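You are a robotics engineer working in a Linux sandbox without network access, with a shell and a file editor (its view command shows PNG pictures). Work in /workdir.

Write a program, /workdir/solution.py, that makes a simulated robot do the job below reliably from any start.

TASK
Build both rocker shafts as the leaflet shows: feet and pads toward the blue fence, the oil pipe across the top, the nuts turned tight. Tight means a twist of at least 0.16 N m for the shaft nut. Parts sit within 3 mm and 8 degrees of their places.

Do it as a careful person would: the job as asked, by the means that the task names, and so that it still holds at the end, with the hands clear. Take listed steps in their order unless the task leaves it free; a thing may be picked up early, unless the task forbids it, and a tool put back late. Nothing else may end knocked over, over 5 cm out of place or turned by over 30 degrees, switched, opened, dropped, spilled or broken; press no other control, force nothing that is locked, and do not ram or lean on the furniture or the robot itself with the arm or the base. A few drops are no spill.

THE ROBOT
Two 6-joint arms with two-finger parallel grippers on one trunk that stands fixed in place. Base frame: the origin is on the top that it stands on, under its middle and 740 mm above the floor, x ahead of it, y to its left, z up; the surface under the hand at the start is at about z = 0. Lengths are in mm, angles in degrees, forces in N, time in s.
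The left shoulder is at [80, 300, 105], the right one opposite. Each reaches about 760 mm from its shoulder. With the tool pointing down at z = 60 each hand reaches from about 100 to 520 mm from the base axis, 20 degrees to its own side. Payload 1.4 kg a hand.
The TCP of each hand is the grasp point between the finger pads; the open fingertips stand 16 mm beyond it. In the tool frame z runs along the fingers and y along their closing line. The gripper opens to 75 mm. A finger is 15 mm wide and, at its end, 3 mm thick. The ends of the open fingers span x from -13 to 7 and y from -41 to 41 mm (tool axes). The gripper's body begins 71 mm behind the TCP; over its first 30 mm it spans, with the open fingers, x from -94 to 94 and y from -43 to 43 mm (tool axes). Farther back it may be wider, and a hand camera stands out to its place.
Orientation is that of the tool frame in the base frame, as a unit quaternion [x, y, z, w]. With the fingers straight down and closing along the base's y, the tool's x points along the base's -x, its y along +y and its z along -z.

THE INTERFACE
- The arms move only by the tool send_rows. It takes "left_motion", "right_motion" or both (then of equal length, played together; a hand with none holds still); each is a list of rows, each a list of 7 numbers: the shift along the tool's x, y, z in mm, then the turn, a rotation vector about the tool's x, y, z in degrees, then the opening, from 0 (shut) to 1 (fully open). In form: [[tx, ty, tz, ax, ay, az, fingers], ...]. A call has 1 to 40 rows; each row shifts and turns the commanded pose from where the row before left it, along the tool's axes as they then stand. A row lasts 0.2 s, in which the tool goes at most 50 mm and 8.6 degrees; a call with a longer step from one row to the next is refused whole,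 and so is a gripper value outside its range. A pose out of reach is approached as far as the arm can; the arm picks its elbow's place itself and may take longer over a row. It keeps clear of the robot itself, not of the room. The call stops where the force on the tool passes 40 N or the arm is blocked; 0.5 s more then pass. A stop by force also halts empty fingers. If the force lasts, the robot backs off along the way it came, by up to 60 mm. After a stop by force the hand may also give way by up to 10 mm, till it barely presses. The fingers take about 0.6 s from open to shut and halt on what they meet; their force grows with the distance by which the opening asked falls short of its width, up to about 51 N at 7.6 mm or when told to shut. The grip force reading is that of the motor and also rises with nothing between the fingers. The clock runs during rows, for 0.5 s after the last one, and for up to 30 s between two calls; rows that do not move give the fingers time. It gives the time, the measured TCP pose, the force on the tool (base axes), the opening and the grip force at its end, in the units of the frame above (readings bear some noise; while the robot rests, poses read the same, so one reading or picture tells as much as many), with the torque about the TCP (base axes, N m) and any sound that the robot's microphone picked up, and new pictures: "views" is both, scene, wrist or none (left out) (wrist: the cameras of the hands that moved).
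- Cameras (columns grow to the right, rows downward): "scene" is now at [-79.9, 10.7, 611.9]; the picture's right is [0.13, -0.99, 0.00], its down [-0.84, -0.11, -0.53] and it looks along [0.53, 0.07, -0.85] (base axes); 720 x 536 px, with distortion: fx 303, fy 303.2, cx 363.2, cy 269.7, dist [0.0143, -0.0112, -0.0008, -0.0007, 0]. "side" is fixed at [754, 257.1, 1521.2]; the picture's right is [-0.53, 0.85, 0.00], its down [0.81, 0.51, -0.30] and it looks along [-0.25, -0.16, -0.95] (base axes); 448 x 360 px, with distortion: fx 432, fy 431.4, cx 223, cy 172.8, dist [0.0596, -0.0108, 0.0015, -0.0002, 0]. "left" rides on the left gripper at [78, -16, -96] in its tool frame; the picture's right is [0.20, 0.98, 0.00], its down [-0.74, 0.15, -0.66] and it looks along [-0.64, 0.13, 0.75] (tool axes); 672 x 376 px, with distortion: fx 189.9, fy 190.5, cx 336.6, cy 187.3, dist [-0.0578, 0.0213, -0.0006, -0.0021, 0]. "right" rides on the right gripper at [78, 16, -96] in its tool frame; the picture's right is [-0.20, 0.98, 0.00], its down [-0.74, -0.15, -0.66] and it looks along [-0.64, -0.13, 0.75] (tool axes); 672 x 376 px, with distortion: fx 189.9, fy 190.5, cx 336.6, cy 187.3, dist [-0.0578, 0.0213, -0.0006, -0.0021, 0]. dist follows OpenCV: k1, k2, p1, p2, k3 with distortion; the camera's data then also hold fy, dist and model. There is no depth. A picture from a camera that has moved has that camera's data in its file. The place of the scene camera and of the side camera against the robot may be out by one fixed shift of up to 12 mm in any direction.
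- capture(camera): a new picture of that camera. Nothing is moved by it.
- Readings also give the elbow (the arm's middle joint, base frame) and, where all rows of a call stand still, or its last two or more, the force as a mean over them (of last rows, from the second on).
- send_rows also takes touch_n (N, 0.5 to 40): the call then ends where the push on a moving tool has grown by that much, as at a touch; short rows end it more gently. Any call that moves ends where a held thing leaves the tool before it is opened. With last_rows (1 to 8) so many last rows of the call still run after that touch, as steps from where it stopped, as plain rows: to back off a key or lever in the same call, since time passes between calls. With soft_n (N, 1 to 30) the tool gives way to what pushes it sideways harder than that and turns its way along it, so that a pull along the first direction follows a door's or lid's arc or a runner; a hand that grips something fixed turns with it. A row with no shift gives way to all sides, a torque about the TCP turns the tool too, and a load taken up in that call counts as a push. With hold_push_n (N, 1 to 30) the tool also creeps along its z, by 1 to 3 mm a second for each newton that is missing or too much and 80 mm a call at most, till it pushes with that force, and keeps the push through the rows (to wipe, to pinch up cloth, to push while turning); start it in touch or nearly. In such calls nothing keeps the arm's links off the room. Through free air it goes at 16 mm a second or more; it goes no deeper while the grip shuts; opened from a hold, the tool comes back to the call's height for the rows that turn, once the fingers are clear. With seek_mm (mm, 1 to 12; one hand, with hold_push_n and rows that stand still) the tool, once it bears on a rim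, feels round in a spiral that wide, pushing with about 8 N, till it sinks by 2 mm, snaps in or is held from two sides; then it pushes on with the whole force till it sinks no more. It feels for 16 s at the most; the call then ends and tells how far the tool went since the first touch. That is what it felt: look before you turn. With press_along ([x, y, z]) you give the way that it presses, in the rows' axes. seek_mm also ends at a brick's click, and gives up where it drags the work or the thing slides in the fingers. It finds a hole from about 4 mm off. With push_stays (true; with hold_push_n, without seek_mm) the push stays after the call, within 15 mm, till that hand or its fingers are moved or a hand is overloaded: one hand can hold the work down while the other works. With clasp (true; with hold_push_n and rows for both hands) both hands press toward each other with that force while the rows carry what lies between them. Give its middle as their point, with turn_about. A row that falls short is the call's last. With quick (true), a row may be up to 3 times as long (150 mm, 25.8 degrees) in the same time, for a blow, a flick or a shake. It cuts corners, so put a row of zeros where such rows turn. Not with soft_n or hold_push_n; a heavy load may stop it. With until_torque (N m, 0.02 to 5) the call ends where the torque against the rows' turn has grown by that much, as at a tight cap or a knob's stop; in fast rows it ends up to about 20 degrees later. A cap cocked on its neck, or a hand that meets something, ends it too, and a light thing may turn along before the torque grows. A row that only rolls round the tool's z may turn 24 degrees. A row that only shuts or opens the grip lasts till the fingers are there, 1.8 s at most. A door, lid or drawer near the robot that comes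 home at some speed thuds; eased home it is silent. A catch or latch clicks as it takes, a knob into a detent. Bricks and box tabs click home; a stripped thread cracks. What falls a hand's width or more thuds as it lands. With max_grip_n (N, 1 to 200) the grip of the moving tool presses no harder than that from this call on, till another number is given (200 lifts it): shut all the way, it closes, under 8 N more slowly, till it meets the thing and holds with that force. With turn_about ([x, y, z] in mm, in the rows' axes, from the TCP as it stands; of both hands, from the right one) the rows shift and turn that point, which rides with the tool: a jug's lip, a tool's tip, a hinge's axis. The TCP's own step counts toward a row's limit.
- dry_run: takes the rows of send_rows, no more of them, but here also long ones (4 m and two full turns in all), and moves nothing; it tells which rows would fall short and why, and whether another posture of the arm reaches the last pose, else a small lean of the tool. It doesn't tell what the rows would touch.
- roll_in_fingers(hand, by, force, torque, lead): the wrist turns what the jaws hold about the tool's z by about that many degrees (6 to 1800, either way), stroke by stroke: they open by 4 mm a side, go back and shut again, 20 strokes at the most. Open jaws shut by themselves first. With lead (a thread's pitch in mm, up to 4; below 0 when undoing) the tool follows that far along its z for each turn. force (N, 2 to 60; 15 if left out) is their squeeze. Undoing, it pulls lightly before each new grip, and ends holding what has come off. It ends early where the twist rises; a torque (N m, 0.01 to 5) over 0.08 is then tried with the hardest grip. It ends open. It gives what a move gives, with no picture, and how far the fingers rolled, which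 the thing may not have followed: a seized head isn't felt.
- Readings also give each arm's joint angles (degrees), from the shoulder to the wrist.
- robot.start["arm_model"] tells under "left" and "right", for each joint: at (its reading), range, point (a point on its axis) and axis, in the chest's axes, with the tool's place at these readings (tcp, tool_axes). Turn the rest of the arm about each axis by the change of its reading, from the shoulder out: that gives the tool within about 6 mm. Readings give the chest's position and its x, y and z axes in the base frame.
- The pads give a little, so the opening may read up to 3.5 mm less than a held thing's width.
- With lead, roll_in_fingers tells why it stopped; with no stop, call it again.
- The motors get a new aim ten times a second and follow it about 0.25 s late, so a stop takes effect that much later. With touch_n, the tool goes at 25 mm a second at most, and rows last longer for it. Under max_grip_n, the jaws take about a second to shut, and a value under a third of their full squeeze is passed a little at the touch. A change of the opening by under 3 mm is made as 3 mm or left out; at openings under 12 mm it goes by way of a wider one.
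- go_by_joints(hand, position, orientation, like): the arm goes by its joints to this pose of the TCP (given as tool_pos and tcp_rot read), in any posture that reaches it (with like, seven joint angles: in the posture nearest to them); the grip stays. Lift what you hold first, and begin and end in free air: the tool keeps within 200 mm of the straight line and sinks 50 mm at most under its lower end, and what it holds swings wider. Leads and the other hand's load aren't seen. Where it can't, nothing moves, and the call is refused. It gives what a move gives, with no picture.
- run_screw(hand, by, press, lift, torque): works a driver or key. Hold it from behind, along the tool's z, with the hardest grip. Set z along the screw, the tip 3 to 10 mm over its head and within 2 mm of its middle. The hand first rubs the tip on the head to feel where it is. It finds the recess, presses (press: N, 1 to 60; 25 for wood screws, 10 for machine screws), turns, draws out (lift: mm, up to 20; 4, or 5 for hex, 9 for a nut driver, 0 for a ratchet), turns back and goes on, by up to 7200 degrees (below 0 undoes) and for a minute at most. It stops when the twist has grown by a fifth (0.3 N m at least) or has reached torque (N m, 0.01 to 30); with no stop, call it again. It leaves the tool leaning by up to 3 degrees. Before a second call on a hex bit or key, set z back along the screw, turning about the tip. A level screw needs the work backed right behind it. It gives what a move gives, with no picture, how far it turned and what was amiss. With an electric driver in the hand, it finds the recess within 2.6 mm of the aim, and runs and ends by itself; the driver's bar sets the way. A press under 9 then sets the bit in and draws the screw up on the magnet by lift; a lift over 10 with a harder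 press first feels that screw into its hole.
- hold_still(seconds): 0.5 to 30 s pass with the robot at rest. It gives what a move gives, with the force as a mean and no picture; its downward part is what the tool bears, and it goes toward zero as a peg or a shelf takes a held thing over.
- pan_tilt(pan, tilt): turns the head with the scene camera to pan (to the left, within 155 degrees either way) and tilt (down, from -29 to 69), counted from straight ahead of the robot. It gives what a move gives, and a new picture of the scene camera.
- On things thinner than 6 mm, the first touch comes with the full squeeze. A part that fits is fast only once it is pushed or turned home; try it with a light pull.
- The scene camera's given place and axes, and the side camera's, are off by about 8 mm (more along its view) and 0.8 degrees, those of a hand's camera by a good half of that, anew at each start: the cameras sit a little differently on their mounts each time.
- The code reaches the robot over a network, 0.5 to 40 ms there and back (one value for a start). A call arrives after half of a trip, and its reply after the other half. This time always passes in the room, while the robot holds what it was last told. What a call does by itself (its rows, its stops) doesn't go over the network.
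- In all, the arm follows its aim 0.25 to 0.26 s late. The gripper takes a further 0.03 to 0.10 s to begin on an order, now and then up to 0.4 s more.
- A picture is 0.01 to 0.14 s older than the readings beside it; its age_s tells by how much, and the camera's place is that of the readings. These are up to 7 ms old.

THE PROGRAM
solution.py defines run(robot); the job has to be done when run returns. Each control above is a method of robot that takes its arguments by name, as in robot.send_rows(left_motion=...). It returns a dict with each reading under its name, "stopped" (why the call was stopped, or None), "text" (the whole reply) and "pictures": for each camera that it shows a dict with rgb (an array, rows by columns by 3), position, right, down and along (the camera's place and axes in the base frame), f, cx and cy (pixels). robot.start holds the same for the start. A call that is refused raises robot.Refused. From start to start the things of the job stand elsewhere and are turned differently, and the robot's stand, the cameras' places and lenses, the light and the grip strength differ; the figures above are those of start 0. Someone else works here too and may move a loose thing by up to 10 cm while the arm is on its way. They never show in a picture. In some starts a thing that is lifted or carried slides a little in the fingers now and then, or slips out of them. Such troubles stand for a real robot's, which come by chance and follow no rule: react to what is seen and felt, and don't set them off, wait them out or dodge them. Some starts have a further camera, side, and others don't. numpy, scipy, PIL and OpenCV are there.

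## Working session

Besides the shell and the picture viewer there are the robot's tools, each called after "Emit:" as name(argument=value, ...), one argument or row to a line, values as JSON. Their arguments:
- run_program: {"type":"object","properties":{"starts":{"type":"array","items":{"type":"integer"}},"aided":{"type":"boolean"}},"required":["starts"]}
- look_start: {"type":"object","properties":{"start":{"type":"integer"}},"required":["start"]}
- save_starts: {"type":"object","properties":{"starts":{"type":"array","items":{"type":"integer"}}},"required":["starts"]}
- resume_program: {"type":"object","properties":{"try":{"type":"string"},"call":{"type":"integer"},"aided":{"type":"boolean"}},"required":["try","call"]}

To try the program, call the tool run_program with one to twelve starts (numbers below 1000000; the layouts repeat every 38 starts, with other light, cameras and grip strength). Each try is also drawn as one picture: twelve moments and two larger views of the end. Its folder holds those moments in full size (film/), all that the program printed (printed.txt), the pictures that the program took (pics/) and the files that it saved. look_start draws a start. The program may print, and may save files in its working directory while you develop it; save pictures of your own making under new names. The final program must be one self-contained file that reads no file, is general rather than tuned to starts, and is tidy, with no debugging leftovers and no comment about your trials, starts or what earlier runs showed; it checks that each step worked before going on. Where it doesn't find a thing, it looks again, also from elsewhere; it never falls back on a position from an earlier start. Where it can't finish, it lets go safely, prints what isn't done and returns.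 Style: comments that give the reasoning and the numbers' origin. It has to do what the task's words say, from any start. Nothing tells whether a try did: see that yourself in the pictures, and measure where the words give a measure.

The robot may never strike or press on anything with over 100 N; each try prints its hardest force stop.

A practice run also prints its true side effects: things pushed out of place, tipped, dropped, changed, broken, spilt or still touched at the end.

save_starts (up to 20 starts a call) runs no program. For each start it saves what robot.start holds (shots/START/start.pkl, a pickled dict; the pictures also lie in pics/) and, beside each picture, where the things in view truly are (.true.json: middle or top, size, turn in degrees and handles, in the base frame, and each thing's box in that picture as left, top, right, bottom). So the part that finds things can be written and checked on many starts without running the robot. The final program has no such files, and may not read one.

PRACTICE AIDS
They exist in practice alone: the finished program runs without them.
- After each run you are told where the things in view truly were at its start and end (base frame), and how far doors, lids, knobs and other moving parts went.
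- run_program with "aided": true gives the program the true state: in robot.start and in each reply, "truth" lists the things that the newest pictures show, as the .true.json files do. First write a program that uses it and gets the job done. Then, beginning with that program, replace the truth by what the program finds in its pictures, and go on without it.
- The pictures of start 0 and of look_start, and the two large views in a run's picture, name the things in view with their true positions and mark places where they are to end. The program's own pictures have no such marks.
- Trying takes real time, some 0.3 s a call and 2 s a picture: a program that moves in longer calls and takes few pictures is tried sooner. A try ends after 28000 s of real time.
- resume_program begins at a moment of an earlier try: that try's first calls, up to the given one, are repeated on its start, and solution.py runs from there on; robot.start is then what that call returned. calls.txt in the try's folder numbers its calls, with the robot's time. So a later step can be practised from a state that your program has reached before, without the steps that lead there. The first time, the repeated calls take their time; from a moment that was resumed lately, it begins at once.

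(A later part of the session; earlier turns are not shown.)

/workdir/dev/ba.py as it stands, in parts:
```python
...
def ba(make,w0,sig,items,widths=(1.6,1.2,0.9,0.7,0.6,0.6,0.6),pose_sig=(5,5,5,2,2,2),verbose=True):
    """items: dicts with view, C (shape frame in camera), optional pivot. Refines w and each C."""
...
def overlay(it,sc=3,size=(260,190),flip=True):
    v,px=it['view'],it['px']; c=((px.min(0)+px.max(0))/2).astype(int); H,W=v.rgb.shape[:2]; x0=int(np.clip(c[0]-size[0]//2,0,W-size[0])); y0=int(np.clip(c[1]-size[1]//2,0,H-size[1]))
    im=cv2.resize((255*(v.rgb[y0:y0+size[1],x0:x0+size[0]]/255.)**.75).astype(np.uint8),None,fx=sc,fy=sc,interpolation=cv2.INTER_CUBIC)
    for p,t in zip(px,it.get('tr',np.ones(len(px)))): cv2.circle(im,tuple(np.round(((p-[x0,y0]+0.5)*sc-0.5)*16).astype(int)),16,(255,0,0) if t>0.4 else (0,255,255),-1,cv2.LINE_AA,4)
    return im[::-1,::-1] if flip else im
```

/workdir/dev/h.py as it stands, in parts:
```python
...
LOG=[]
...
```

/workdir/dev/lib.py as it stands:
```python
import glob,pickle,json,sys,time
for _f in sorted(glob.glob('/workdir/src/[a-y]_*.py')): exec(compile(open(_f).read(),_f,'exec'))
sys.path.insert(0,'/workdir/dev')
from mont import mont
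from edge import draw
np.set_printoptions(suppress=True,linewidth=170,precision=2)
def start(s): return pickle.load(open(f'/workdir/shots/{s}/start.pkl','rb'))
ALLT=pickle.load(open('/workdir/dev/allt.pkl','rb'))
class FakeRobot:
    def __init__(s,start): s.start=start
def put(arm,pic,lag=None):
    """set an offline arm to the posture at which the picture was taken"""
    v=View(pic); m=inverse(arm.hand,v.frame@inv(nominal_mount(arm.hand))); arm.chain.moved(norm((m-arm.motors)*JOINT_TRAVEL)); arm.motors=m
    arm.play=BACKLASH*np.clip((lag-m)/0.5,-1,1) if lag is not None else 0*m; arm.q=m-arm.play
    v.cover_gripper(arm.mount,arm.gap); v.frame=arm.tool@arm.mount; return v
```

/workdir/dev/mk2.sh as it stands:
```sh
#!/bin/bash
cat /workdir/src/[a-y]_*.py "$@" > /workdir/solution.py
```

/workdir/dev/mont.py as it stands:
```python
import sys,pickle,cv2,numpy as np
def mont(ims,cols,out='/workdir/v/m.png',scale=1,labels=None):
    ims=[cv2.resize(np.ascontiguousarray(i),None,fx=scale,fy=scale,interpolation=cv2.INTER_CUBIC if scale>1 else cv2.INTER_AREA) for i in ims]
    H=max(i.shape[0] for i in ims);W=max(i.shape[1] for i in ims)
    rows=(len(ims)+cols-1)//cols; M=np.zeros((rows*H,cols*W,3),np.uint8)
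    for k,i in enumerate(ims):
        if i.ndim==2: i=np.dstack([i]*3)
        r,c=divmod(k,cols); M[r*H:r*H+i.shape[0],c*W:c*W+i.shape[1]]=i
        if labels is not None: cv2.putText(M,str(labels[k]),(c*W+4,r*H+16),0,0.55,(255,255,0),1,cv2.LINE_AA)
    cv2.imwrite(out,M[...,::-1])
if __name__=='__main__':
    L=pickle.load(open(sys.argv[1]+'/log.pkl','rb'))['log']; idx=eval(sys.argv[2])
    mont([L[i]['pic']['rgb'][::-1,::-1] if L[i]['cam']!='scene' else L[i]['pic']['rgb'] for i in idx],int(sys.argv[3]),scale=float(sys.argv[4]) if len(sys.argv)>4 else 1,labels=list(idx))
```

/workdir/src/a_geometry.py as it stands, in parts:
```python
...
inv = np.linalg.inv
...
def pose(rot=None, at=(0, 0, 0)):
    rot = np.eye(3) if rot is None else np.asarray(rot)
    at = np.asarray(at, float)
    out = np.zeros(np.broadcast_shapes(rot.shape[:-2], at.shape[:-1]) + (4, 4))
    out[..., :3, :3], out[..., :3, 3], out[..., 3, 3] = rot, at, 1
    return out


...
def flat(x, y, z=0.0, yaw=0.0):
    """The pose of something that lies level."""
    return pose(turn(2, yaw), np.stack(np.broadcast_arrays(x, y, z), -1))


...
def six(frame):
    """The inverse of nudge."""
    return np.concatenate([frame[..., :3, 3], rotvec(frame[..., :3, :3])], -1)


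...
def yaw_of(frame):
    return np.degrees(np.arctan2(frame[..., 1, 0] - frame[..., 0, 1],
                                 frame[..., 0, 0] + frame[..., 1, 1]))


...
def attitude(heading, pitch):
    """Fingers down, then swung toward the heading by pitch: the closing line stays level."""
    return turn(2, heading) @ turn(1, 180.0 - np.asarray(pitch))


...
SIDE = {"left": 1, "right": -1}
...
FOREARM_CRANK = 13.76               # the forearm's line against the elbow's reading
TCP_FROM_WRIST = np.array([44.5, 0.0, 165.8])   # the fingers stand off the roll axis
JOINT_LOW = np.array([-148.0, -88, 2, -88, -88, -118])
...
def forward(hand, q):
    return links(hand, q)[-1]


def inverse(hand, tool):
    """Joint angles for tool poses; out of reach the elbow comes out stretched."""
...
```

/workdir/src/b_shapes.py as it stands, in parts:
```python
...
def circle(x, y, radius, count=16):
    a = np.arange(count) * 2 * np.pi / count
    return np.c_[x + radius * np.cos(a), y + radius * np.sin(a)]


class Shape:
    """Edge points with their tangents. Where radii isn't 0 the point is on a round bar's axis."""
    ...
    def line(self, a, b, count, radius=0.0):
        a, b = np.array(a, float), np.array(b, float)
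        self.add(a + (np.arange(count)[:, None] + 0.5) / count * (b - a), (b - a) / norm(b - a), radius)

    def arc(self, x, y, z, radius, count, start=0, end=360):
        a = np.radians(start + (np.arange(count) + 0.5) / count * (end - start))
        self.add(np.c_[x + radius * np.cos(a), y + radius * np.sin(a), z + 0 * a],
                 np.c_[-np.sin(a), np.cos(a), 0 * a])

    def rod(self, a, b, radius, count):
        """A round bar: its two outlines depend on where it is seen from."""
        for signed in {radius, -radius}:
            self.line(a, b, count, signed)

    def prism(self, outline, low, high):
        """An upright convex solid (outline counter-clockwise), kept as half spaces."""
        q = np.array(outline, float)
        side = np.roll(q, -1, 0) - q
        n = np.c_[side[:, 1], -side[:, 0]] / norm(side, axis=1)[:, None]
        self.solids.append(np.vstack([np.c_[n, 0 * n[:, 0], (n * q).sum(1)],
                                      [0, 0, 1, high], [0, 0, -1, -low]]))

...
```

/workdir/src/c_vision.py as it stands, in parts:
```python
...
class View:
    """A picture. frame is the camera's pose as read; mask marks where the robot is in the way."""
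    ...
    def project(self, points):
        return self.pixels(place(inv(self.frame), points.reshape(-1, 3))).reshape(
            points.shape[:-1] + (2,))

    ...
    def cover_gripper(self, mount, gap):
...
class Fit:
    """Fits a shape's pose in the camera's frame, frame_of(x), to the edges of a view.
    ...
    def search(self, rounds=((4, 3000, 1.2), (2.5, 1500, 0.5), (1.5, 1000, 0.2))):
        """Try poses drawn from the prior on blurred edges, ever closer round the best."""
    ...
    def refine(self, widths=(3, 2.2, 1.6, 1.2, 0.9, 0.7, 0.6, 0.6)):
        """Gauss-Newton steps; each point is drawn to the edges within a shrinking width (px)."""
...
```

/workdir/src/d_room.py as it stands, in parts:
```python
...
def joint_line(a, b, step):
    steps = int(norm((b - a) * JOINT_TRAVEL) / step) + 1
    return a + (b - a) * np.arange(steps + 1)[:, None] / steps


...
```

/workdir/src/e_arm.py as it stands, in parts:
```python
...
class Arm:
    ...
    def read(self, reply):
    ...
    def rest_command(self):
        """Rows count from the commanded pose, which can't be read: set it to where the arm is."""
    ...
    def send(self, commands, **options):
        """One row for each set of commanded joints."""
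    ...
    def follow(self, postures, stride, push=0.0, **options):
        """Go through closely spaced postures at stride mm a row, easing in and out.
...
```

Emit:
run_program(
  starts=[0],
)

```text
start 0: the program ran to its end; ended at 480 s after 311 calls; force stops 0; side effects: none; picture: runs/010_start0/film.png
truly, at the start (base frame, mm): shaft pedestal middle [134.0, -130.0, 11.0], turned -16.0 degrees; thrust washer middle [450.0, -127.0, 14.0], turned -90.0 degrees; inlet rocker middle [592.0, -18.0, 8.0], turned 168.0 degrees; spacer sleeve middle [536.0, -386.0, 12.0], turned -102.0 degrees; inlet rocker middle [264.0, 412.0, 8.0], turned 99.0 degrees; thrust washer middle [450.0, -189.0, 14.0], turned -90.0 degrees; shaft pedestal middle [183.0, -224.0, 11.0], turned -79.0 degrees; shaft pedestal middle [553.0, -175.0, 11.0], turned 27.0 degrees; thrust washer middle [450.0, -251.0, 14.0], turned -90.0 degrees; exhaust rocker middle [99.0, 154.0, 8.0], turned 36.0 degrees; spacer sleeve middle [372.0, -162.0, 12.0], turned 86.0 degrees; exhaust rocker middle [279.0, 248.0, 8.0], turned 47.0 degrees; thrust washer middle [450.0, -313.0, 14.0], turned -90.0 degrees; shaft pedestal middle [282.0, -332.0, 11.0], turned -14.0 degrees; oil pipe middle [170.0, -12.0, 12.0], turned 139.0 degrees; shaft nut middle [523.0, 48.0, 8.0], turned -61.0 degrees
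truly, at the end (base frame, mm): shaft pedestal middle [134.0, -130.0, 11.0], turned -16.0 degrees; thrust washer middle [450.0, -127.0, 14.0], turned -90.0 degrees; inlet rocker middle [592.0, -18.0, 8.0], turned 168.0 degrees; spacer sleeve middle [536.0, -386.0, 12.0], turned -102.0 degrees; inlet rocker middle [264.0, 412.0, 8.0], turned 99.0 degrees; thrust washer middle [450.0, -189.0, 14.0], turned -90.0 degrees; shaft pedestal middle [183.0, -224.0, 11.0], turned -79.0 degrees; shaft pedestal middle [553.0, -175.0, 11.0], turned 27.0 degrees; thrust washer middle [450.0, -251.0, 14.0], turned -90.0 degrees; exhaust rocker middle [99.0, 154.0, 8.0], turned 36.0 degrees; spacer sleeve middle [372.0, -162.0, 12.0], turned 86.0 degrees; exhaust rocker middle [279.0, 248.0, 8.0], turned 47.0 degrees; thrust washer middle [450.0, -313.0, 14.0], turned -90.0 degrees; shaft pedestal middle [282.0, -332.0, 11.0], turned -14.0 degrees; oil pipe middle [170.0, -12.0, 12.0], turned 139.0 degrees; shaft nut middle [523.0, 48.0, 8.0], turned -61.0 degrees
right [[0.77, 9.0], [0.72, 1.7], [0.79, 0.3], [0.76, 0.9], [0.75, 0.3]]
left [[0.78, 3.6], [0.78, 2.6], [0.73, 2.3], [0.71, 1.9], [0.76, 0.2]]
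inlet [[1.3, 1.6, 1.9, 1.6, 0.8], [0.6, 2.0, 1.8, 0.6, 0.7], [1.9, 1.9, 1.1, 0.2, 0.2], [1.4, 1.1, 1.0, 1.0, 1.4], [1.3, 1.0, 1.1, 0.7, 0.8], [0.7, 1.4, 2.0, 3.4, 1.6]]
exhaust [[2.2, 3.0, 2.2, 0.9, 2.8], [1.7, 1.8, 2.1, 0.6, 1.9], [1.7, 1.4, 1.8, 1.6, 1.5], [1.3, 1.8, 1.0, 1.1, 1.3], [0.9, 1.0, 1.4, 2.3, 0.6], [1.9, 1.5, 2.1, 0.7, 2.8]]
pipe [[1.0, 0.6, 0.4, 0.4, 0.4], [1.1, 1.4, 0.7, 0.5, 0.5], [0.7, 1.4, 1.2, 2.4, 1.0], [0.3, 0.3, 0.3, 0.3, 0.3], [1.4, 1.7, 1.6, 2.3, 1.3], [1.2, 1.1, 0.8, 1.1, 0.6]]
nut [[2.7, 1.4, 0.4, 0.4, 0.4], [0.9, 1.2, 3.0, 3.6, 2.0], [4.4, 2.1, 1.4, 1.9, 0.6], [6.0, 6.1, 5.2, 8.2, 4.2], [1.2, 2.2, 2.4, 2.7, 0.6], [4.4, 12.1, 5.8, 9.9, 0.7]]
washer [[0.7, 2.0, 2.1, 0.7, 0.5], [1.2, 3.3, 3.4, 0.6, 0.6], [2.6, 1.0, 2.1, 2.4, 1.9], [0.7, 1.9, 1.8, 3.1, 2.3], [1.0, 0.9, 1.3, 0.9, 0.7], [1.1, 3.2, 1.9, 0.7, 0.8]]
sleeve [[1.3, 1.1, 1.9, 0.7, 1.5], [0.7, 1.2, 1.2, 1.3, 1.2], [1.6, 1.1, 1.8, 2.6, 2.4], [1.6, 1.4, 1.6, 3.6, 1.3], [1.9, 1.3, 1.1, 2.0, 1.0], [1.1, 3.3, 2.8, 2.5, 1.2]]
pedestal [[2.1, 1.0, 1.5, 1.0, 0.8], [2.5, 1.6, 1.8, 1.0, 0.7], [0.8, 1.5, 1.2, 2.0, 0.6], [1.5, 1.2, 1.0, 1.3, 0.8], [0.9, 1.4, 0.7, 0.1, 0.1], [1.1, 2.6, 0.7, 1.5, 0.7]]
```

```bash
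cd /workdir; cat > dev/t2.py <<'E'
from lib import *
L=pickle.load(open(f'runs/008_start0/log.pkl','rb'))
E=[];P=[]
for l in L:
    qr=np.delete(l['qr'],2); E.append(l['q']-qr); D=six(inv(forward(l['h'],qr))@forward(l['h'],l['q'])); P.append(D)
print('q-qr mean',np.mean(E,0),'sd',np.std(E,0)); print('pose diff mean',np.mean(P,0),'sd',np.std(P,0))
for a,l in zip(L[52:70],L[53:71]): print((np.delete(l['qr'],2)-l['qc']).round(2),'moved',(np.delete(l['qr'],2)-np.delete(a['qr'],2)).round(1),(l['q']-a['q']).round(2))
for a,l in zip(L[82:85],L[83:86]): print((np.delete(l['qr'],2)-l['qc']).round(2),'moved',(np.delete(l['qr'],2)-np.delete(a['qr'],2)).round(1),(l['q']-a['q']).round(2))
E
python3 dev/t2.py
```

```text
q-qr mean [ 50.26   0.17  -0.14  -0.03 -89.42  -0.21] sd [69.34  0.07  0.15  0.13  4.31  8.54]
pose diff mean [ 173.9    16.54 -211.16  -65.06   -3.37   -2.86] sd [290.41 276.42  80.83  60.36  46.19  46.9 ]
[-108.28    0.17   -0.73   -0.34   90.67   10.82] moved [-0.1 -0.7  0.7  0.3 -0.2 -0.2] [ 0.15 -0.53  0.55  0.4   0.13  0.19]
[-107.98   -0.13   -0.43   -0.04   90.97   11.12] moved [0. 0. 0. 0. 0. 0.] [-0.02  0.02  0.01 -0.03 -0.01 -0.02]
[-107.68   -0.43   -0.13    0.26   91.27   11.42] moved [0. 0. 0. 0. 0. 0.] [ 0.    0.01  0.02 -0.03  0.    0.  ]
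[-107.28   -0.73    0.17    0.46   91.67   11.72] moved [ 0.1  0.   0.  -0.1  0.1  0. ] [-0.03 -0.1   0.08 -0.09  0.05  0.06]
[-106.78   -0.73    0.47    0.76   91.97   12.12] moved [0.2 0.3 0.  0.  0.  0.1] [-0.26  0.36 -0.04  0.01 -0.21 -0.17]
[-106.38   -0.93    0.77    0.96   92.37   12.42] moved [ 0.1  0.1  0.  -0.1  0.1  0. ] [-0.05  0.01  0.03 -0.15  0.04  0.04]
[-105.78   -0.93    1.07    0.96   92.77   13.02] moved [ 0.3  0.3  0.  -0.3  0.1  0.3] [-0.18  0.28  0.04 -0.42 -0.01 -0.18]
[-105.18   -0.73    1.17    0.96   93.47   13.72] moved [ 0.3  0.5 -0.2 -0.3  0.4  0.4] [-0.4   0.43 -0.21 -0.1  -0.42 -0.34]
[-104.78   -0.43    0.87    1.16   93.97   14.22] moved [ 0.1  0.6 -0.6 -0.1  0.2  0.2] [-0.17  0.64 -0.59 -0.23 -0.25 -0.39]
[-104.38   -0.73    1.17    1.16   94.37   14.72] moved [ 0.1  0.   0.  -0.3  0.1  0.2] [ 0.04  0.   -0.09 -0.19 -0.01 -0.01]
[-103.78   -0.63    1.07    0.86   94.87   15.12] moved [ 0.3  0.4 -0.4 -0.6  0.2  0.1] [-0.44  0.44 -0.44 -0.56 -0.26 -0.28]
[-103.08   -0.73    1.07    0.96   95.67   15.82] moved [ 0.4  0.2 -0.3 -0.2  0.5  0.4] [-0.37  0.24 -0.24 -0.27 -0.52 -0.44]
[-102.68   -0.63    1.07    1.06   95.97   16.32] moved [ 0.1  0.4 -0.3 -0.2  0.   0.2] [-0.12  0.37 -0.41 -0.21 -0.06 -0.11]
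[-101.88   -0.53    0.87    1.06   96.87   17.02] moved [ 0.5  0.4 -0.5 -0.3  0.6  0.4] [-0.48  0.35 -0.33 -0.28 -0.55 -0.44]
[-101.08   -0.53    0.97    1.06   97.57   17.72] moved [ 0.5  0.3 -0.2 -0.3  0.4  0.4] [-0.61  0.37 -0.29 -0.27 -0.48 -0.52]
[-100.58   -0.73    1.07    1.06   98.17   18.32] moved [ 0.2  0.1 -0.2 -0.3  0.3  0.3] [-0.06  0.03 -0.24 -0.25 -0.24 -0.12]
[-100.08   -0.73    0.97    1.06   98.67   18.82] moved [ 0.2  0.3 -0.4 -0.3  0.2  0.2] [-0.19  0.26 -0.28 -0.45 -0.13 -0.25]
[-99.48  -0.73   0.87   1.16  99.07  19.42] moved [ 0.3  0.3 -0.4 -0.2  0.1  0.3] [-0.32  0.3  -0.4  -0.14 -0.15 -0.34]
[-102.48    0.47   -0.73   -0.44   96.47   16.72] moved [-0.2 -0.3  0.3  0.7 -0.5 -0.5] [ 0.13 -0.25  0.34  0.64  0.46  0.5 ]
[-102.48    0.47   -0.73   -0.44   96.47   16.72] moved [0. 0. 0. 0. 0. 0.] [ 0.   -0.03  0.04 -0.01  0.    0.  ]
[-102.48    0.47   -0.63   -0.44   96.47   16.72] moved [0.  0.  0.1 0.  0.  0. ] [ 0.09  0.12 -0.08  0.11  0.1   0.07]
```

```bash
cd /workdir; cat dev/kin.py | head -12; cat > dev/t2.py <<'E'
from lib import *
L=pickle.load(open(f'runs/008_start0/log.pkl','rb'))+pickle.load(open(f'runs/008_start29/log.pkl','rb'))
for h in SIDE:
    Q=np.array([l['q'] for l in L if l['h']==h]); R=np.array([np.delete(l['qr'],2) for l in L if l['h']==h])
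    print(h,[np.polyfit(R[:,j],Q[:,j],1).round(2).tolist() for j in range(6)])
    sg=np.sign([np.polyfit(R[:,j],Q[:,j],1)[0] for j in range(6)]); R=R*sg; R[:,4]-=90*sg[4]
    D=six(inv(forward(h,R))@forward(h,Q))
    for k in range(0,len(D),43): print(' mean',D[k:k+43].mean(0),'sd',D[k:k+43].std(0), (Q-R)[k:k+43].std(0))
E
python3 dev/t2.py
```

```text
import numpy as np
from scipy.spatial.transform import Rotation as Rot
def rot(axis,deg):
    a=np.asarray(axis,float); a=a/np.linalg.norm(a); t=np.radians(deg)
    K=np.array([[0,-a[2],a[1]],[a[2],0,-a[0]],[-a[1],a[0],0]])
    return np.eye(3)+np.sin(t)*K+(1-np.cos(t))*K@K
class Kin:
    def __init__(s,m,chest):
        s.idx=[0,1,3,4,5,6]
        s.at=np.array(m['at'])[s.idx]; s.rng=np.array(m['range'])[s.idx]
        s.pt=np.array(m['point'])[s.idx]+chest; s.ax=np.array(m['axis'])[s.idx]
        s.tcp=np.array(m['tcp'])+chest; s.R=np.array(m['tool_axes']).T
left [[-1.0, -0.03], [1.0, 0.16], [1.0, -0.43], [1.0, 0.12], [-1.0, 89.82], [-1.0, -0.01]]
 mean [-0.58 -0.01  0.47  0.   -0.01  0.  ] sd [0.16 0.17 0.22 0.06 0.07 0.06] [0.05 0.05 0.07 0.06 0.07 0.06]
 mean [-0.55 -0.04  0.51  0.   -0.    0.  ] sd [0.26 0.18 0.15 0.05 0.07 0.06] [0.06 0.06 0.05 0.07 0.06 0.07]
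 mean [-0.56 -0.02  0.5  -0.   -0.01 -0.  ] sd [0.3  0.3  0.21 0.07 0.08 0.05] [0.03 0.07 0.13 0.12 0.07 0.05]
 mean [-0.56 -0.05  0.52  0.01 -0.01  0.01] sd [0.19 0.21 0.22 0.07 0.07 0.06] [0.05 0.06 0.08 0.07 0.08 0.07]
 mean [-0.47 -0.03  0.51 -0.01  0.01 -0.01] sd [0.22 0.19 0.17 0.06 0.05 0.05] [0.06 0.05 0.05 0.06 0.07 0.07]
 mean [-0.5   0.06  0.48 -0.01  0.01 -0.01] sd [0.29 0.37 0.25 0.06 0.07 0.06] [0.05 0.06 0.12 0.11 0.07 0.06]
 mean [-1.03  0.39  0.35 -0.06 -0.08  0.05] sd [0.04 0.   0.04 0.04 0.04 0.02] [0.01 0.02 0.06 0.07 0.05 0.01]
right [[1.0, 0.01], [1.0, 0.16], [1.0, -0.45], [1.0, 0.11], [1.0, -89.73], [1.0, 0.0]]
 mean [-0.55  0.02  0.46 -0.   -0.01 -0.01] sd [0.16 0.21 0.2  0.06 0.07 0.05] [0.05 0.06 0.06 0.06 0.07 0.05]
 mean [-0.56  0.02  0.48 -0.   -0.    0.  ] sd [0.25 0.16 0.2  0.07 0.06 0.05] [0.06 0.05 0.06 0.05 0.08 0.07]
 mean [-0.59 -0.05  0.52  0.01 -0.    0.01] sd [0.28 0.29 0.2  0.08 0.07 0.06] [0.03 0.07 0.13 0.12 0.09 0.06]
 mean [-0.57 -0.01  0.47  0.    0.01  0.01] sd [0.19 0.19 0.23 0.06 0.07 0.05] [0.04 0.06 0.07 0.06 0.07 0.05]
 mean [-0.45  0.07  0.45 -0.01  0.    0.  ] sd [0.28 0.16 0.19 0.05 0.07 0.06] [0.05 0.07 0.06 0.05 0.06 0.07]
 mean [-0.56  0.01  0.45  0.01 -0.01 -0.01] sd [0.27 0.3  0.23 0.06 0.07 0.05] [0.03 0.07 0.15 0.12 0.06 0.05]
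 mean [-0.49 -0.28  0.69  0.09  0.03 -0.01] sd [0.04 0.   0.04 0.   0.   0.  ] [0.   0.01 0.02 0.01 0.   0.  ]
```

```bash
cd /workdir; sed -i 's/TCP_FROM_WRIST = np.array(\[44.5, 0.0, 165.8\])/TCP_FROM_WRIST = np.array([43.95, 0.0, 166.3])/' src/a_geometry.py; cat > dev/e6.py <<'E'
def run(robot):
    a=Arm(robot,'left'); a.follow(joint_line(a.q,inverse('left',pose(attitude(0,30),(420,300,200))),8),30)
    for j,n in ((0,1),(1,1),(2,1),(1,4)):
        a.rest_command(); c0=a.command.copy(); m0=a.motors.copy(); o=[]
        for k in range(16):
            d=np.eye(6)[j]*(0.4 if k==0 else 0.1); a.send(a.command+d*np.arange(1,n+1)[:,None]/n); o.append(a.motors-m0)
        o=np.array(o); print('J',j,n,'lag0',c0-m0); print(' own',o[:,j].round(2).tolist()); print(' others sd',np.diff(o,axis=0).std(0))
    o=[]
    for k in range(8): a.read(robot.hold_still(seconds=2)); o.append(a.motors-a.command)
    print(np.array(o))
E
dev/mk2.sh dev/h.py dev/e6.py; cat > dev/t4.py <<'E'
from lib import *
D=pickle.load(open('runs/010_start0/log.pkl','rb')); L=D['log']; print([(i,l['tag']) for i,l in enumerate(L) if i and l['tag']!=L[i-1]['tag']])
ims=[];lab=[]
for name,x,y,sz in (('inlet',264,412,150),('exhaust',279,248,150),('pipe',170,-12,230)):
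    for i,l in enumerate(L):
        if l['tag']==name:
            v=View(l['pic']); v.frame=l['frame']; c=v.project(np.array([x,y,10.])).astype(int); x0=np.clip(c[0]-sz//2,0,672-sz); y0=np.clip(c[1]-sz*3//8,0,376-sz*3//4)
            ims.append(cv2.resize((255*(v.rgb[y0:y0+sz*3//4,x0:x0+sz]/255)**.75).astype(np.uint8)[::-1,::-1],(440,330),interpolation=cv2.INTER_CUBIC)); lab.append(i)
k=[0,1,2,3,6,7,8,9,12,13,14,15]; mont([ims[i] for i in k],4,labels=[lab[i] for i in k],scale=0.9)
E
python3 dev/t4.py
```

```text
[(10, 'inlet'), (16, 'exhaust'), (22, 'pipe'), (28, 'nut'), (34, 'washer'), (40, 'sleeve'), (46, 'pedestal')]
```

Emit:
run_program(
  starts=[0],
)

```text
start 0: the program ran to its end; ended at 82 s after 78 calls; force stops 0; side effects: none; picture: runs/011_start0/film.png
truly, at the start (base frame, mm): shaft pedestal middle [134.0, -130.0, 11.0], turned -16.0 degrees; thrust washer middle [450.0, -127.0, 14.0], turned -90.0 degrees; inlet rocker middle [592.0, -18.0, 8.0], turned 168.0 degrees; spacer sleeve middle [536.0, -386.0, 12.0], turned -102.0 degrees; inlet rocker middle [264.0, 412.0, 8.0], turned 99.0 degrees; thrust washer middle [450.0, -189.0, 14.0], turned -90.0 degrees; shaft pedestal middle [183.0, -224.0, 11.0], turned -79.0 degrees; shaft pedestal middle [553.0, -175.0, 11.0], turned 27.0 degrees; thrust washer middle [450.0, -251.0, 14.0], turned -90.0 degrees; exhaust rocker middle [99.0, 154.0, 8.0], turned 36.0 degrees; spacer sleeve middle [372.0, -162.0, 12.0], turned 86.0 degrees; exhaust rocker middle [279.0, 248.0, 8.0], turned 47.0 degrees; thrust washer middle [450.0, -313.0, 14.0], turned -90.0 degrees; shaft pedestal middle [282.0, -332.0, 11.0], turned -14.0 degrees; oil pipe middle [170.0, -12.0, 12.0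], turned 139.0 degrees; shaft nut middle [523.0, 48.0, 8.0], turned -61.0 degrees
truly, at the end (base frame, mm): shaft pedestal middle [134.0, -130.0, 11.0], turned -16.0 degrees; thrust washer middle [450.0, -127.0, 14.0], turned -90.0 degrees; inlet rocker middle [592.0, -18.0, 8.0], turned 168.0 degrees; spacer sleeve middle [536.0, -386.0, 12.0], turned -102.0 degrees; inlet rocker middle [264.0, 412.0, 8.0], turned 99.0 degrees; thrust washer middle [450.0, -189.0, 14.0], turned -90.0 degrees; shaft pedestal middle [183.0, -224.0, 11.0], turned -79.0 degrees; shaft pedestal middle [553.0, -175.0, 11.0], turned 27.0 degrees; thrust washer middle [450.0, -251.0, 14.0], turned -90.0 degrees; exhaust rocker middle [99.0, 154.0, 8.0], turned 36.0 degrees; spacer sleeve middle [372.0, -162.0, 12.0], turned 86.0 degrees; exhaust rocker middle [279.0, 248.0, 8.0], turned 47.0 degrees; thrust washer middle [450.0, -313.0, 14.0], turned -90.0 degrees; shaft pedestal middle [282.0, -332.0, 11.0], turned -14.0 degrees; oil pipe middle [170.0, -12.0, 12.0], turned 139.0 degrees; shaft nut middle [523.0, 48.0, 8.0], turned -61.0 degrees
J 0 1 lag0 [ 0.15 -0.06 -0.21  0.38  0.07  0.13]
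 own [0.09, 0.09, 0.24, 0.47, 0.49, 0.59, 0.61, 0.81, 0.83, 0.96, 0.96, 0.98, 1.18, 1.14, 1.43, 1.39]
 others sd [0.11 0.04 0.06 0.06 0.09 0.06]
J 1 1 lag0 [ 0.01  0.01 -0.03  0.02 -0.14 -0.07]
 own [-0.0, -0.01, -0.01, 0.0, 0.0, 0.12, 0.11, 0.11, 0.11, 0.11, 0.1, 0.65, 0.91, 0.89, 0.91, 0.9]
 others sd [0.03 0.15 0.05 0.04 0.01 0.02]
J 2 1 lag0 [ 0.04  0.01  0.06 -0.07  0.02  0.03]
 own [0.0, 0.05, 0.13, 0.18, 0.27, 0.27, 0.27, 0.32, 0.35, 0.35, 0.34, 0.42, 0.47, 0.57, 0.9, 1.27]
 others sd [0.05 0.03 0.11 0.07 0.02 0.04]
J 1 4 lag0 [ 0.   -0.    0.03 -0.02  0.   -0.  ]
 own [0.11, 0.01, 0.11, 0.11, 0.11, 0.1, 0.08, 0.25, 0.25, 0.27, 0.27, 0.42, 0.86, 0.98, 0.88, 0.9]
 others sd [0.03 0.13 0.07 0.07 0.01 0.01]
[[-0.03 -1.   -0.04 -0.03 -0.02 -0.02]
 [-0.03 -0.98 -0.06 -0.03 -0.02 -0.02]
 [-0.03 -0.98 -0.03 -0.05 -0.02 -0.02]
 [-0.03 -0.87 -0.18  0.1  -0.02 -0.02]
 [-0.01 -0.85 -0.21  0.1  -0.02 -0.01]
 [-0.01 -0.85 -0.21  0.1  -0.02 -0.01]
 [-0.01 -0.83 -0.2   0.08 -0.02 -0.01]
 [-0.01 -0.83 -0.2   0.08 -0.02 -0.01]]
```

View /workdir/v/m.png

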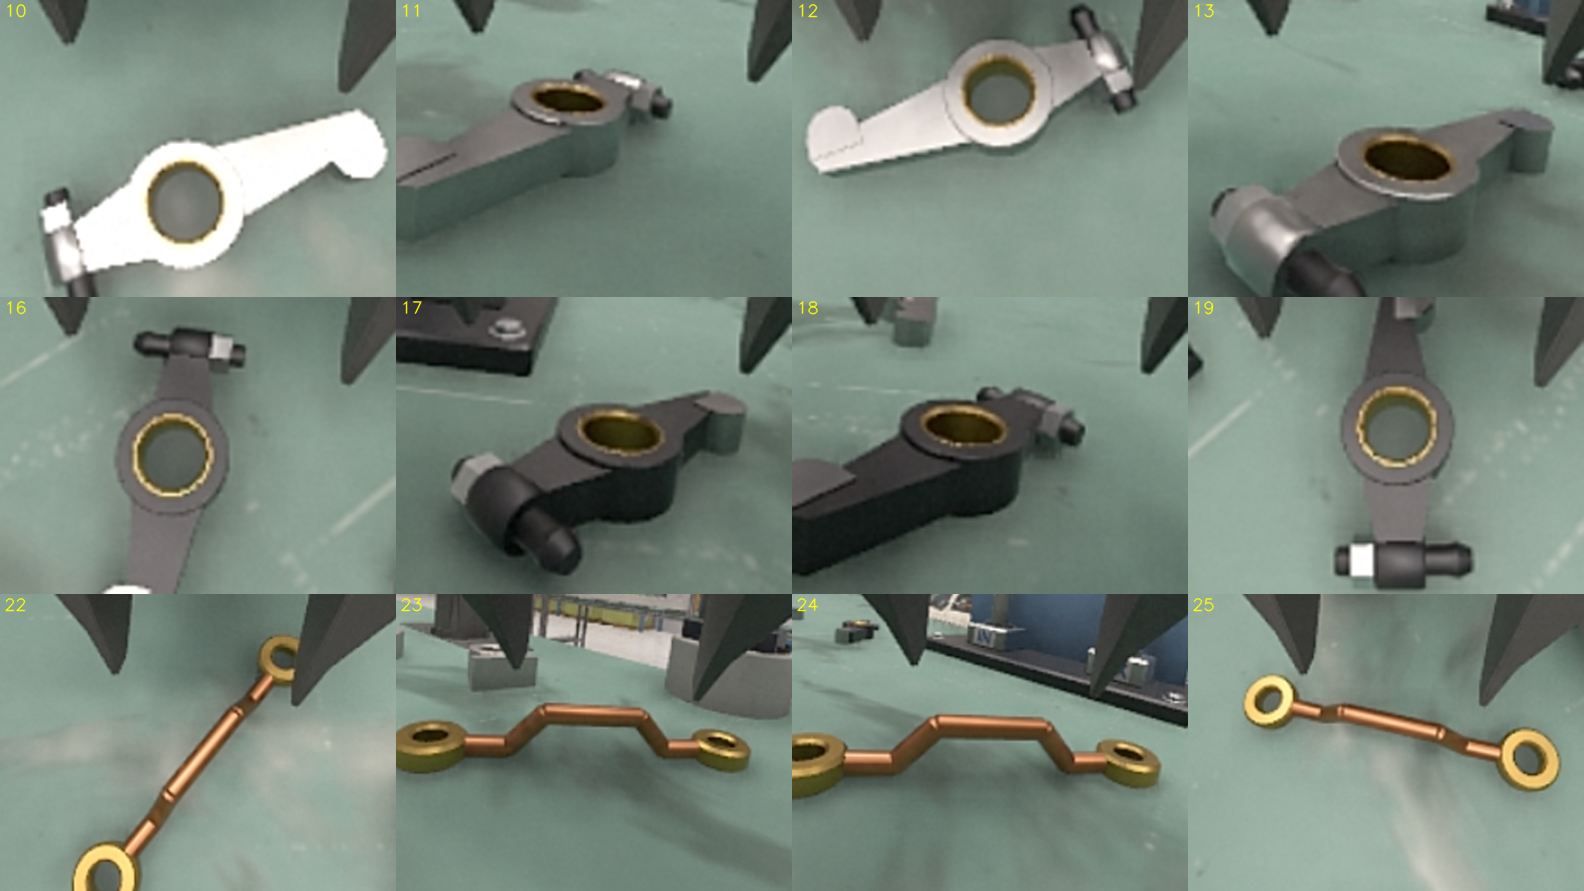

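```bash
cd /workdir
sed -i "s/for name,x,y,sz in .*/for name,x,y,sz in (('nut',523,48,90),('washer',450,-251,110),('sleeve',372,-162,100),('pedestal',282,-332,120)):/; s/^k=.*; mont/k=[0,1,2,6,7,8,12,13,18,19,20,21]; mont/" dev/t4.py; python3 dev/t4.py
```

```text
[(10, 'inlet'), (16, 'exhaust'), (22, 'pipe'), (28, 'nut'), (34, 'washer'), (40, 'sleeve'), (46, 'pedestal')]
```

View /workdir/v/m.png

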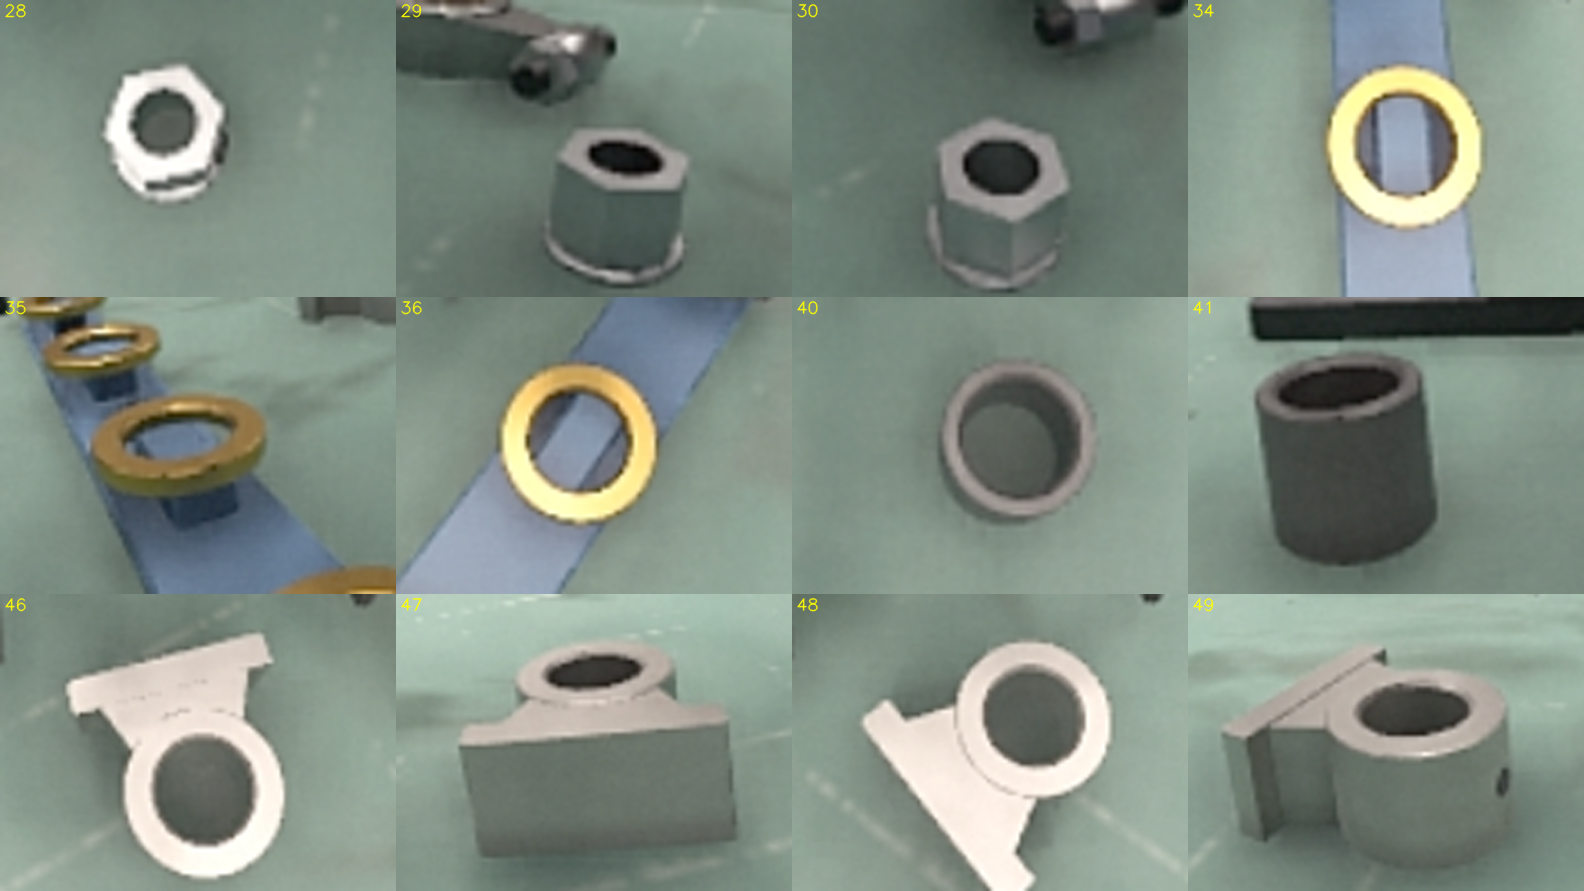

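```bash
cd /workdir; cat > dev/parts1.py <<'E'
from ba import *
D=pickle.load(open('runs/010_start0/log.pkl','rb')); L=D['log']
def ring(s,x,R,r,z0,z1,n=24,start=0,end=360,bottom=True):
    s.arc(x,0,z1,R,n,start,end); s.arc(x,0,z1,r,n*2//3); s.prism(circle(x,0,R,24),z0,z1)
    if bottom: s.arc(x,0,z0,R,n//2)
    if z1-z0>6: s.rod((x,0,z0+1),(x,0,z1-1),R,int((z1-z0)/4))
def slab(s,o,z0,z1,sides,step=3.5):
    s.prism(o,z0,z1)
    for i,n in sides:
        a,b=o[i],o[(i+1)%len(o)]; s.line((*a,z1),(*b,z1),n); s.line((*a,z0),(*b,z0),max(1,n//2))
def sleeve(R,r,h): s=Shape(); ring(s,0,R,r,0,h); return s
def washer(R,r,h,z0): s=Shape(); ring(s,0,R,r,12+z0,12+h); return s
def nut(af,r,h,R,fz):
    s=Shape(); o=circle(0,0,af/np.sqrt(3),6); s.prism(o,0,h); s.arc(0,0,h,r,12); s.arc(0,0,fz,R,14)
    for i in range(6): s.line((*o[i],h),(*o[(i+1)%6],h),4); s.line((*o[i],2),(*o[i],h),2)
    return s
def pedestal(R,r,h,w,y1,y0,wa,wb,hf):
    s=Shape(); ring(s,0,R,r,0,h,20,135,405); slab(s,[(-w,y0),(w,y0),(w,y1),(-w,y1)],0,hf,[(1,2),(2,12),(3,2)])
    slab(s,[(-wb,12),(wb,12),(wa,y0),(-wa,y0)],0,hf,[(1,3),(3,3)])
    for k in (-1,1):
        s.line((k*wa,y0,hf),(k*w,y0,hf),2)
        for y in (y0,y1): s.line((k*w,y,0),(k*w,y,hf),3)
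    return s
def rocker(R,r,rb,h,ha,L,w0,w1,w1b,pr,px,py,s0,s1,ax,ar,sr,ya,yb,yc,yd,az):
    s=Shape(); ring(s,0,R,r,0,h,9,42,138); s.arc(0,0,h,R,9,222,318); s.arc(0,0,h,rb,14)
    s.prism([(-L,-w1),(-12,-w0),(-12,w0),(-L,w1)],1,ha)
    for z,k in ((ha,1),(1,2)):
        s.line((-L,-w1,z),(-12,-w0,z),12//k); s.line((-12,w0,z),(px+pr+1,w1b,z),8//k); s.line((-L,-w1,z),(-L,py,z),2)
        s.arc(px,py,z,pr,8//k,0,180)
        for g in(-1,1): s.line((13,g*s0,z),(26,g*s1,z),4//k)
    s.prism(circle(px,py,pr),1,ha); s.prism([(12,-s0),(27,-s1),(27,s1),(12,s0)],1,ha)
    s.rod((ax,yb,az),(ax,yc,az),ar,3); s.rod((ax,yc+1,az),(ax,yd-3,az),sr,3); s.line((ax-2,yd,az),(ax+2,yd,az),2); s.line((ax-2,ya,az),(ax+2,ya,az),2)
    return s
def pipe(R,r,h,tr,tz,xa,xb,bz,e):
    s=Shape()
    for k in(-1,1):
        ring(s,k*e,R,r,0,h,20); s.rod((k*50,0,tz),(k*(xa+2),0,tz),tr,3); s.rod((k*(xa-2),0,tz+2*(bz-tz)/(xa-xb)),(k*(xb+2),0,bz-2*(bz-tz)/(xa-xb)),tr,3)
    s.rod((-xb+2,0,bz),(xb-2,0,bz),tr,10); return s
RK=dict(R=15.7,r=10.2,rb=12,h=16,ha=15,L=58,w0=10,w1=5,w1b=6.5,pr=8,px=-50,py=6,s0=9,s1=7,ax=33,ar=7,sr=4.3,ya=-17,yb=-6,yc=7,yd=20,az=8)
J={'sleeve':(sleeve,dict(R=14,r=10.5,h=24),(372,-162,86),(0,0)),'washer':(washer,dict(R=16,r=10.5,h=4,z0=0),(450,-251,0),(0,0)),
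 'nut':(nut,dict(af=18.5,r=5.7,h=15,R=11.5,fz=1),(523,48,-61),(0,0)),'pedestal':(pedestal,dict(R=17,r=10.7,h=22,w=23,y1=29,y0=22,wa=16,wb=12,hf=21.7),(282,-332,-14),(0,-6)),
 'inlet':(rocker,RK,(264,412,99),(10,-1)),'exhaust':(rocker,dict(RK,L=50,px=-42),(279,248,47),(6,-1)),'pipe':(pipe,dict(R=14,r=6.8,h=8,tr=4,tz=4,xa=37,xb=24,bz=20,e=65),(170,-12,139),(0,0))}
ims=[]
for name,(make,W,(x,y,yaw),off) in J.items():
    items=[]; P=flat(x,y,0,yaw)@flat(*off); S=make(**W); 
    for rnd in range(2):
        items=[];xs=[]
        for l in L:
            if l['tag']!=name: continue
            v=View(l['pic']); v.cover_gripper(l['mount'],75); C=inv(l['frame'])@P
            f=Fit(v,S,lambda x:C@flat(x[...,0],x[...,1],x[...,2],x[...,3]),[7,7,1.5,20 if name=='nut' else 5] if rnd==0 else [2,2,1,3]).search(((3,2000,1.2),(1.5,1000,0.4))).refine()
            items.append(dict(view=v,C=C@flat(*f.x),W=l['frame'])); xs.append(f.x)
        P=P@flat(*np.median(xs,0)*[1,1,0,1])
    print(name,'pose',P[:2,3],yaw_of(P).round(1),end=' '); w=ba(make,W,dict(h=0.2,z0=0.2,e=3),items,widths=(2,1.6,1.2,0.9,0.7,0.6,0.6,0.6),pose_sig=(3,3,0.7,0.2,0.2,3))
    Ps=np.array([it['W']@it['C'] for it in items]); print('    z',Ps[:,2,3],'xy sd',Ps[:,:2,3].std(0),'yaw sd',yaw_of(Ps).std().round(1))
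    if name in('inlet','exhaust','pedestal','nut'): ims+=[overlay(items[k],3,(140,100)) for k in (0,1,2)]
mont(ims,3)
E
python3 dev/parts1.py
```

```text
sleeve pose [ 367.48 -163.52] 86.0 sup 0.72 rms 0.87 R=12.62 r=10.55 h=23.69
    z [-2.8  -1.07  1.59 -1.53 -2.39 -3.69] xy sd [2.03 2.33] yaw sd 0.0
washer pose [ 446.22 -251.77] 0.0 sup 0.90 rms 0.46 R=15.95 r=10.03 h=3.48 z0=0.48
    z [-0.82 -2.96 -0.46 -3.07 -1.8  -1.21] xy sd [1.51 1.12] yaw sd 0.0
nut pose [515.58  53.42] -86.9 sup 0.81 rms 0.31 af=18.89 r=5.56 h=14.95 R=9.80 fz=0.33
    z [ 1.01 -2.36 -0.27 -1.42 -1.23 -1.71] xy sd [1.2  1.68] yaw sd 1.3
pedestal pose [ 277.91 -340.98] -12.7 sup 0.79 rms 0.47 R=16.73 r=10.48 h=21.89 w=22.85 y1=29.39 y0=21.67 wa=17.12 wb=12.87 hf=21.87
    z [ 0.2  -1.3  -0.57 -2.02 -0.3  -1.15] xy sd [0.78 0.86] yaw sd 0.2
inlet pose [249.72 417.64] 99.9 sup 0.80 rms 0.47 R=16.63 r=10.46 rb=10.39 h=15.63 ha=13.85 L=59.31 w0=10.54 w1=3.81 w1b=6.16 pr=7.90 px=-51.44 py=6.36 s0=10.63 s1=7.56 ax=35.99 ar=3.68 sr=3.84 ya=-18.08 yb=-6.00 yc=7.00 yd=19.99 az=8.48
    z [3.88 0.93 2.91 0.19 1.41 1.98] xy sd [0.89 0.54] yaw sd 0.3
exhaust pose [272.34 247.7 ] 47.7 sup 0.79 rms 0.44 R=16.64 r=10.05 rb=10.08 h=15.07 ha=13.40 L=51.07 w0=10.52 w1=3.39 w1b=6.20 pr=7.89 px=-43.52 py=6.09 s0=10.26 s1=7.32 ax=35.88 ar=6.53 sr=3.81 ya=-17.91 yb=-6.00 yc=7.00 yd=20.74 az=7.68
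    z [ 2.49  0.34 -0.13  2.05  0.69  1.95] xy sd [0.97 1.23] yaw sd 0.2
pipe pose [163.83 -16.24] 140.4 sup 0.89 rms 0.42 R=13.59 r=6.67 h=7.64 tr=4.00 tz=4.00 xa=35.26 xb=21.09 bz=19.22 e=65.63
    z [-0.12 -1.26 -0.42 -0.27 -0.57 -1.  ] xy sd [0.54 0.71] yaw sd 0.2
```

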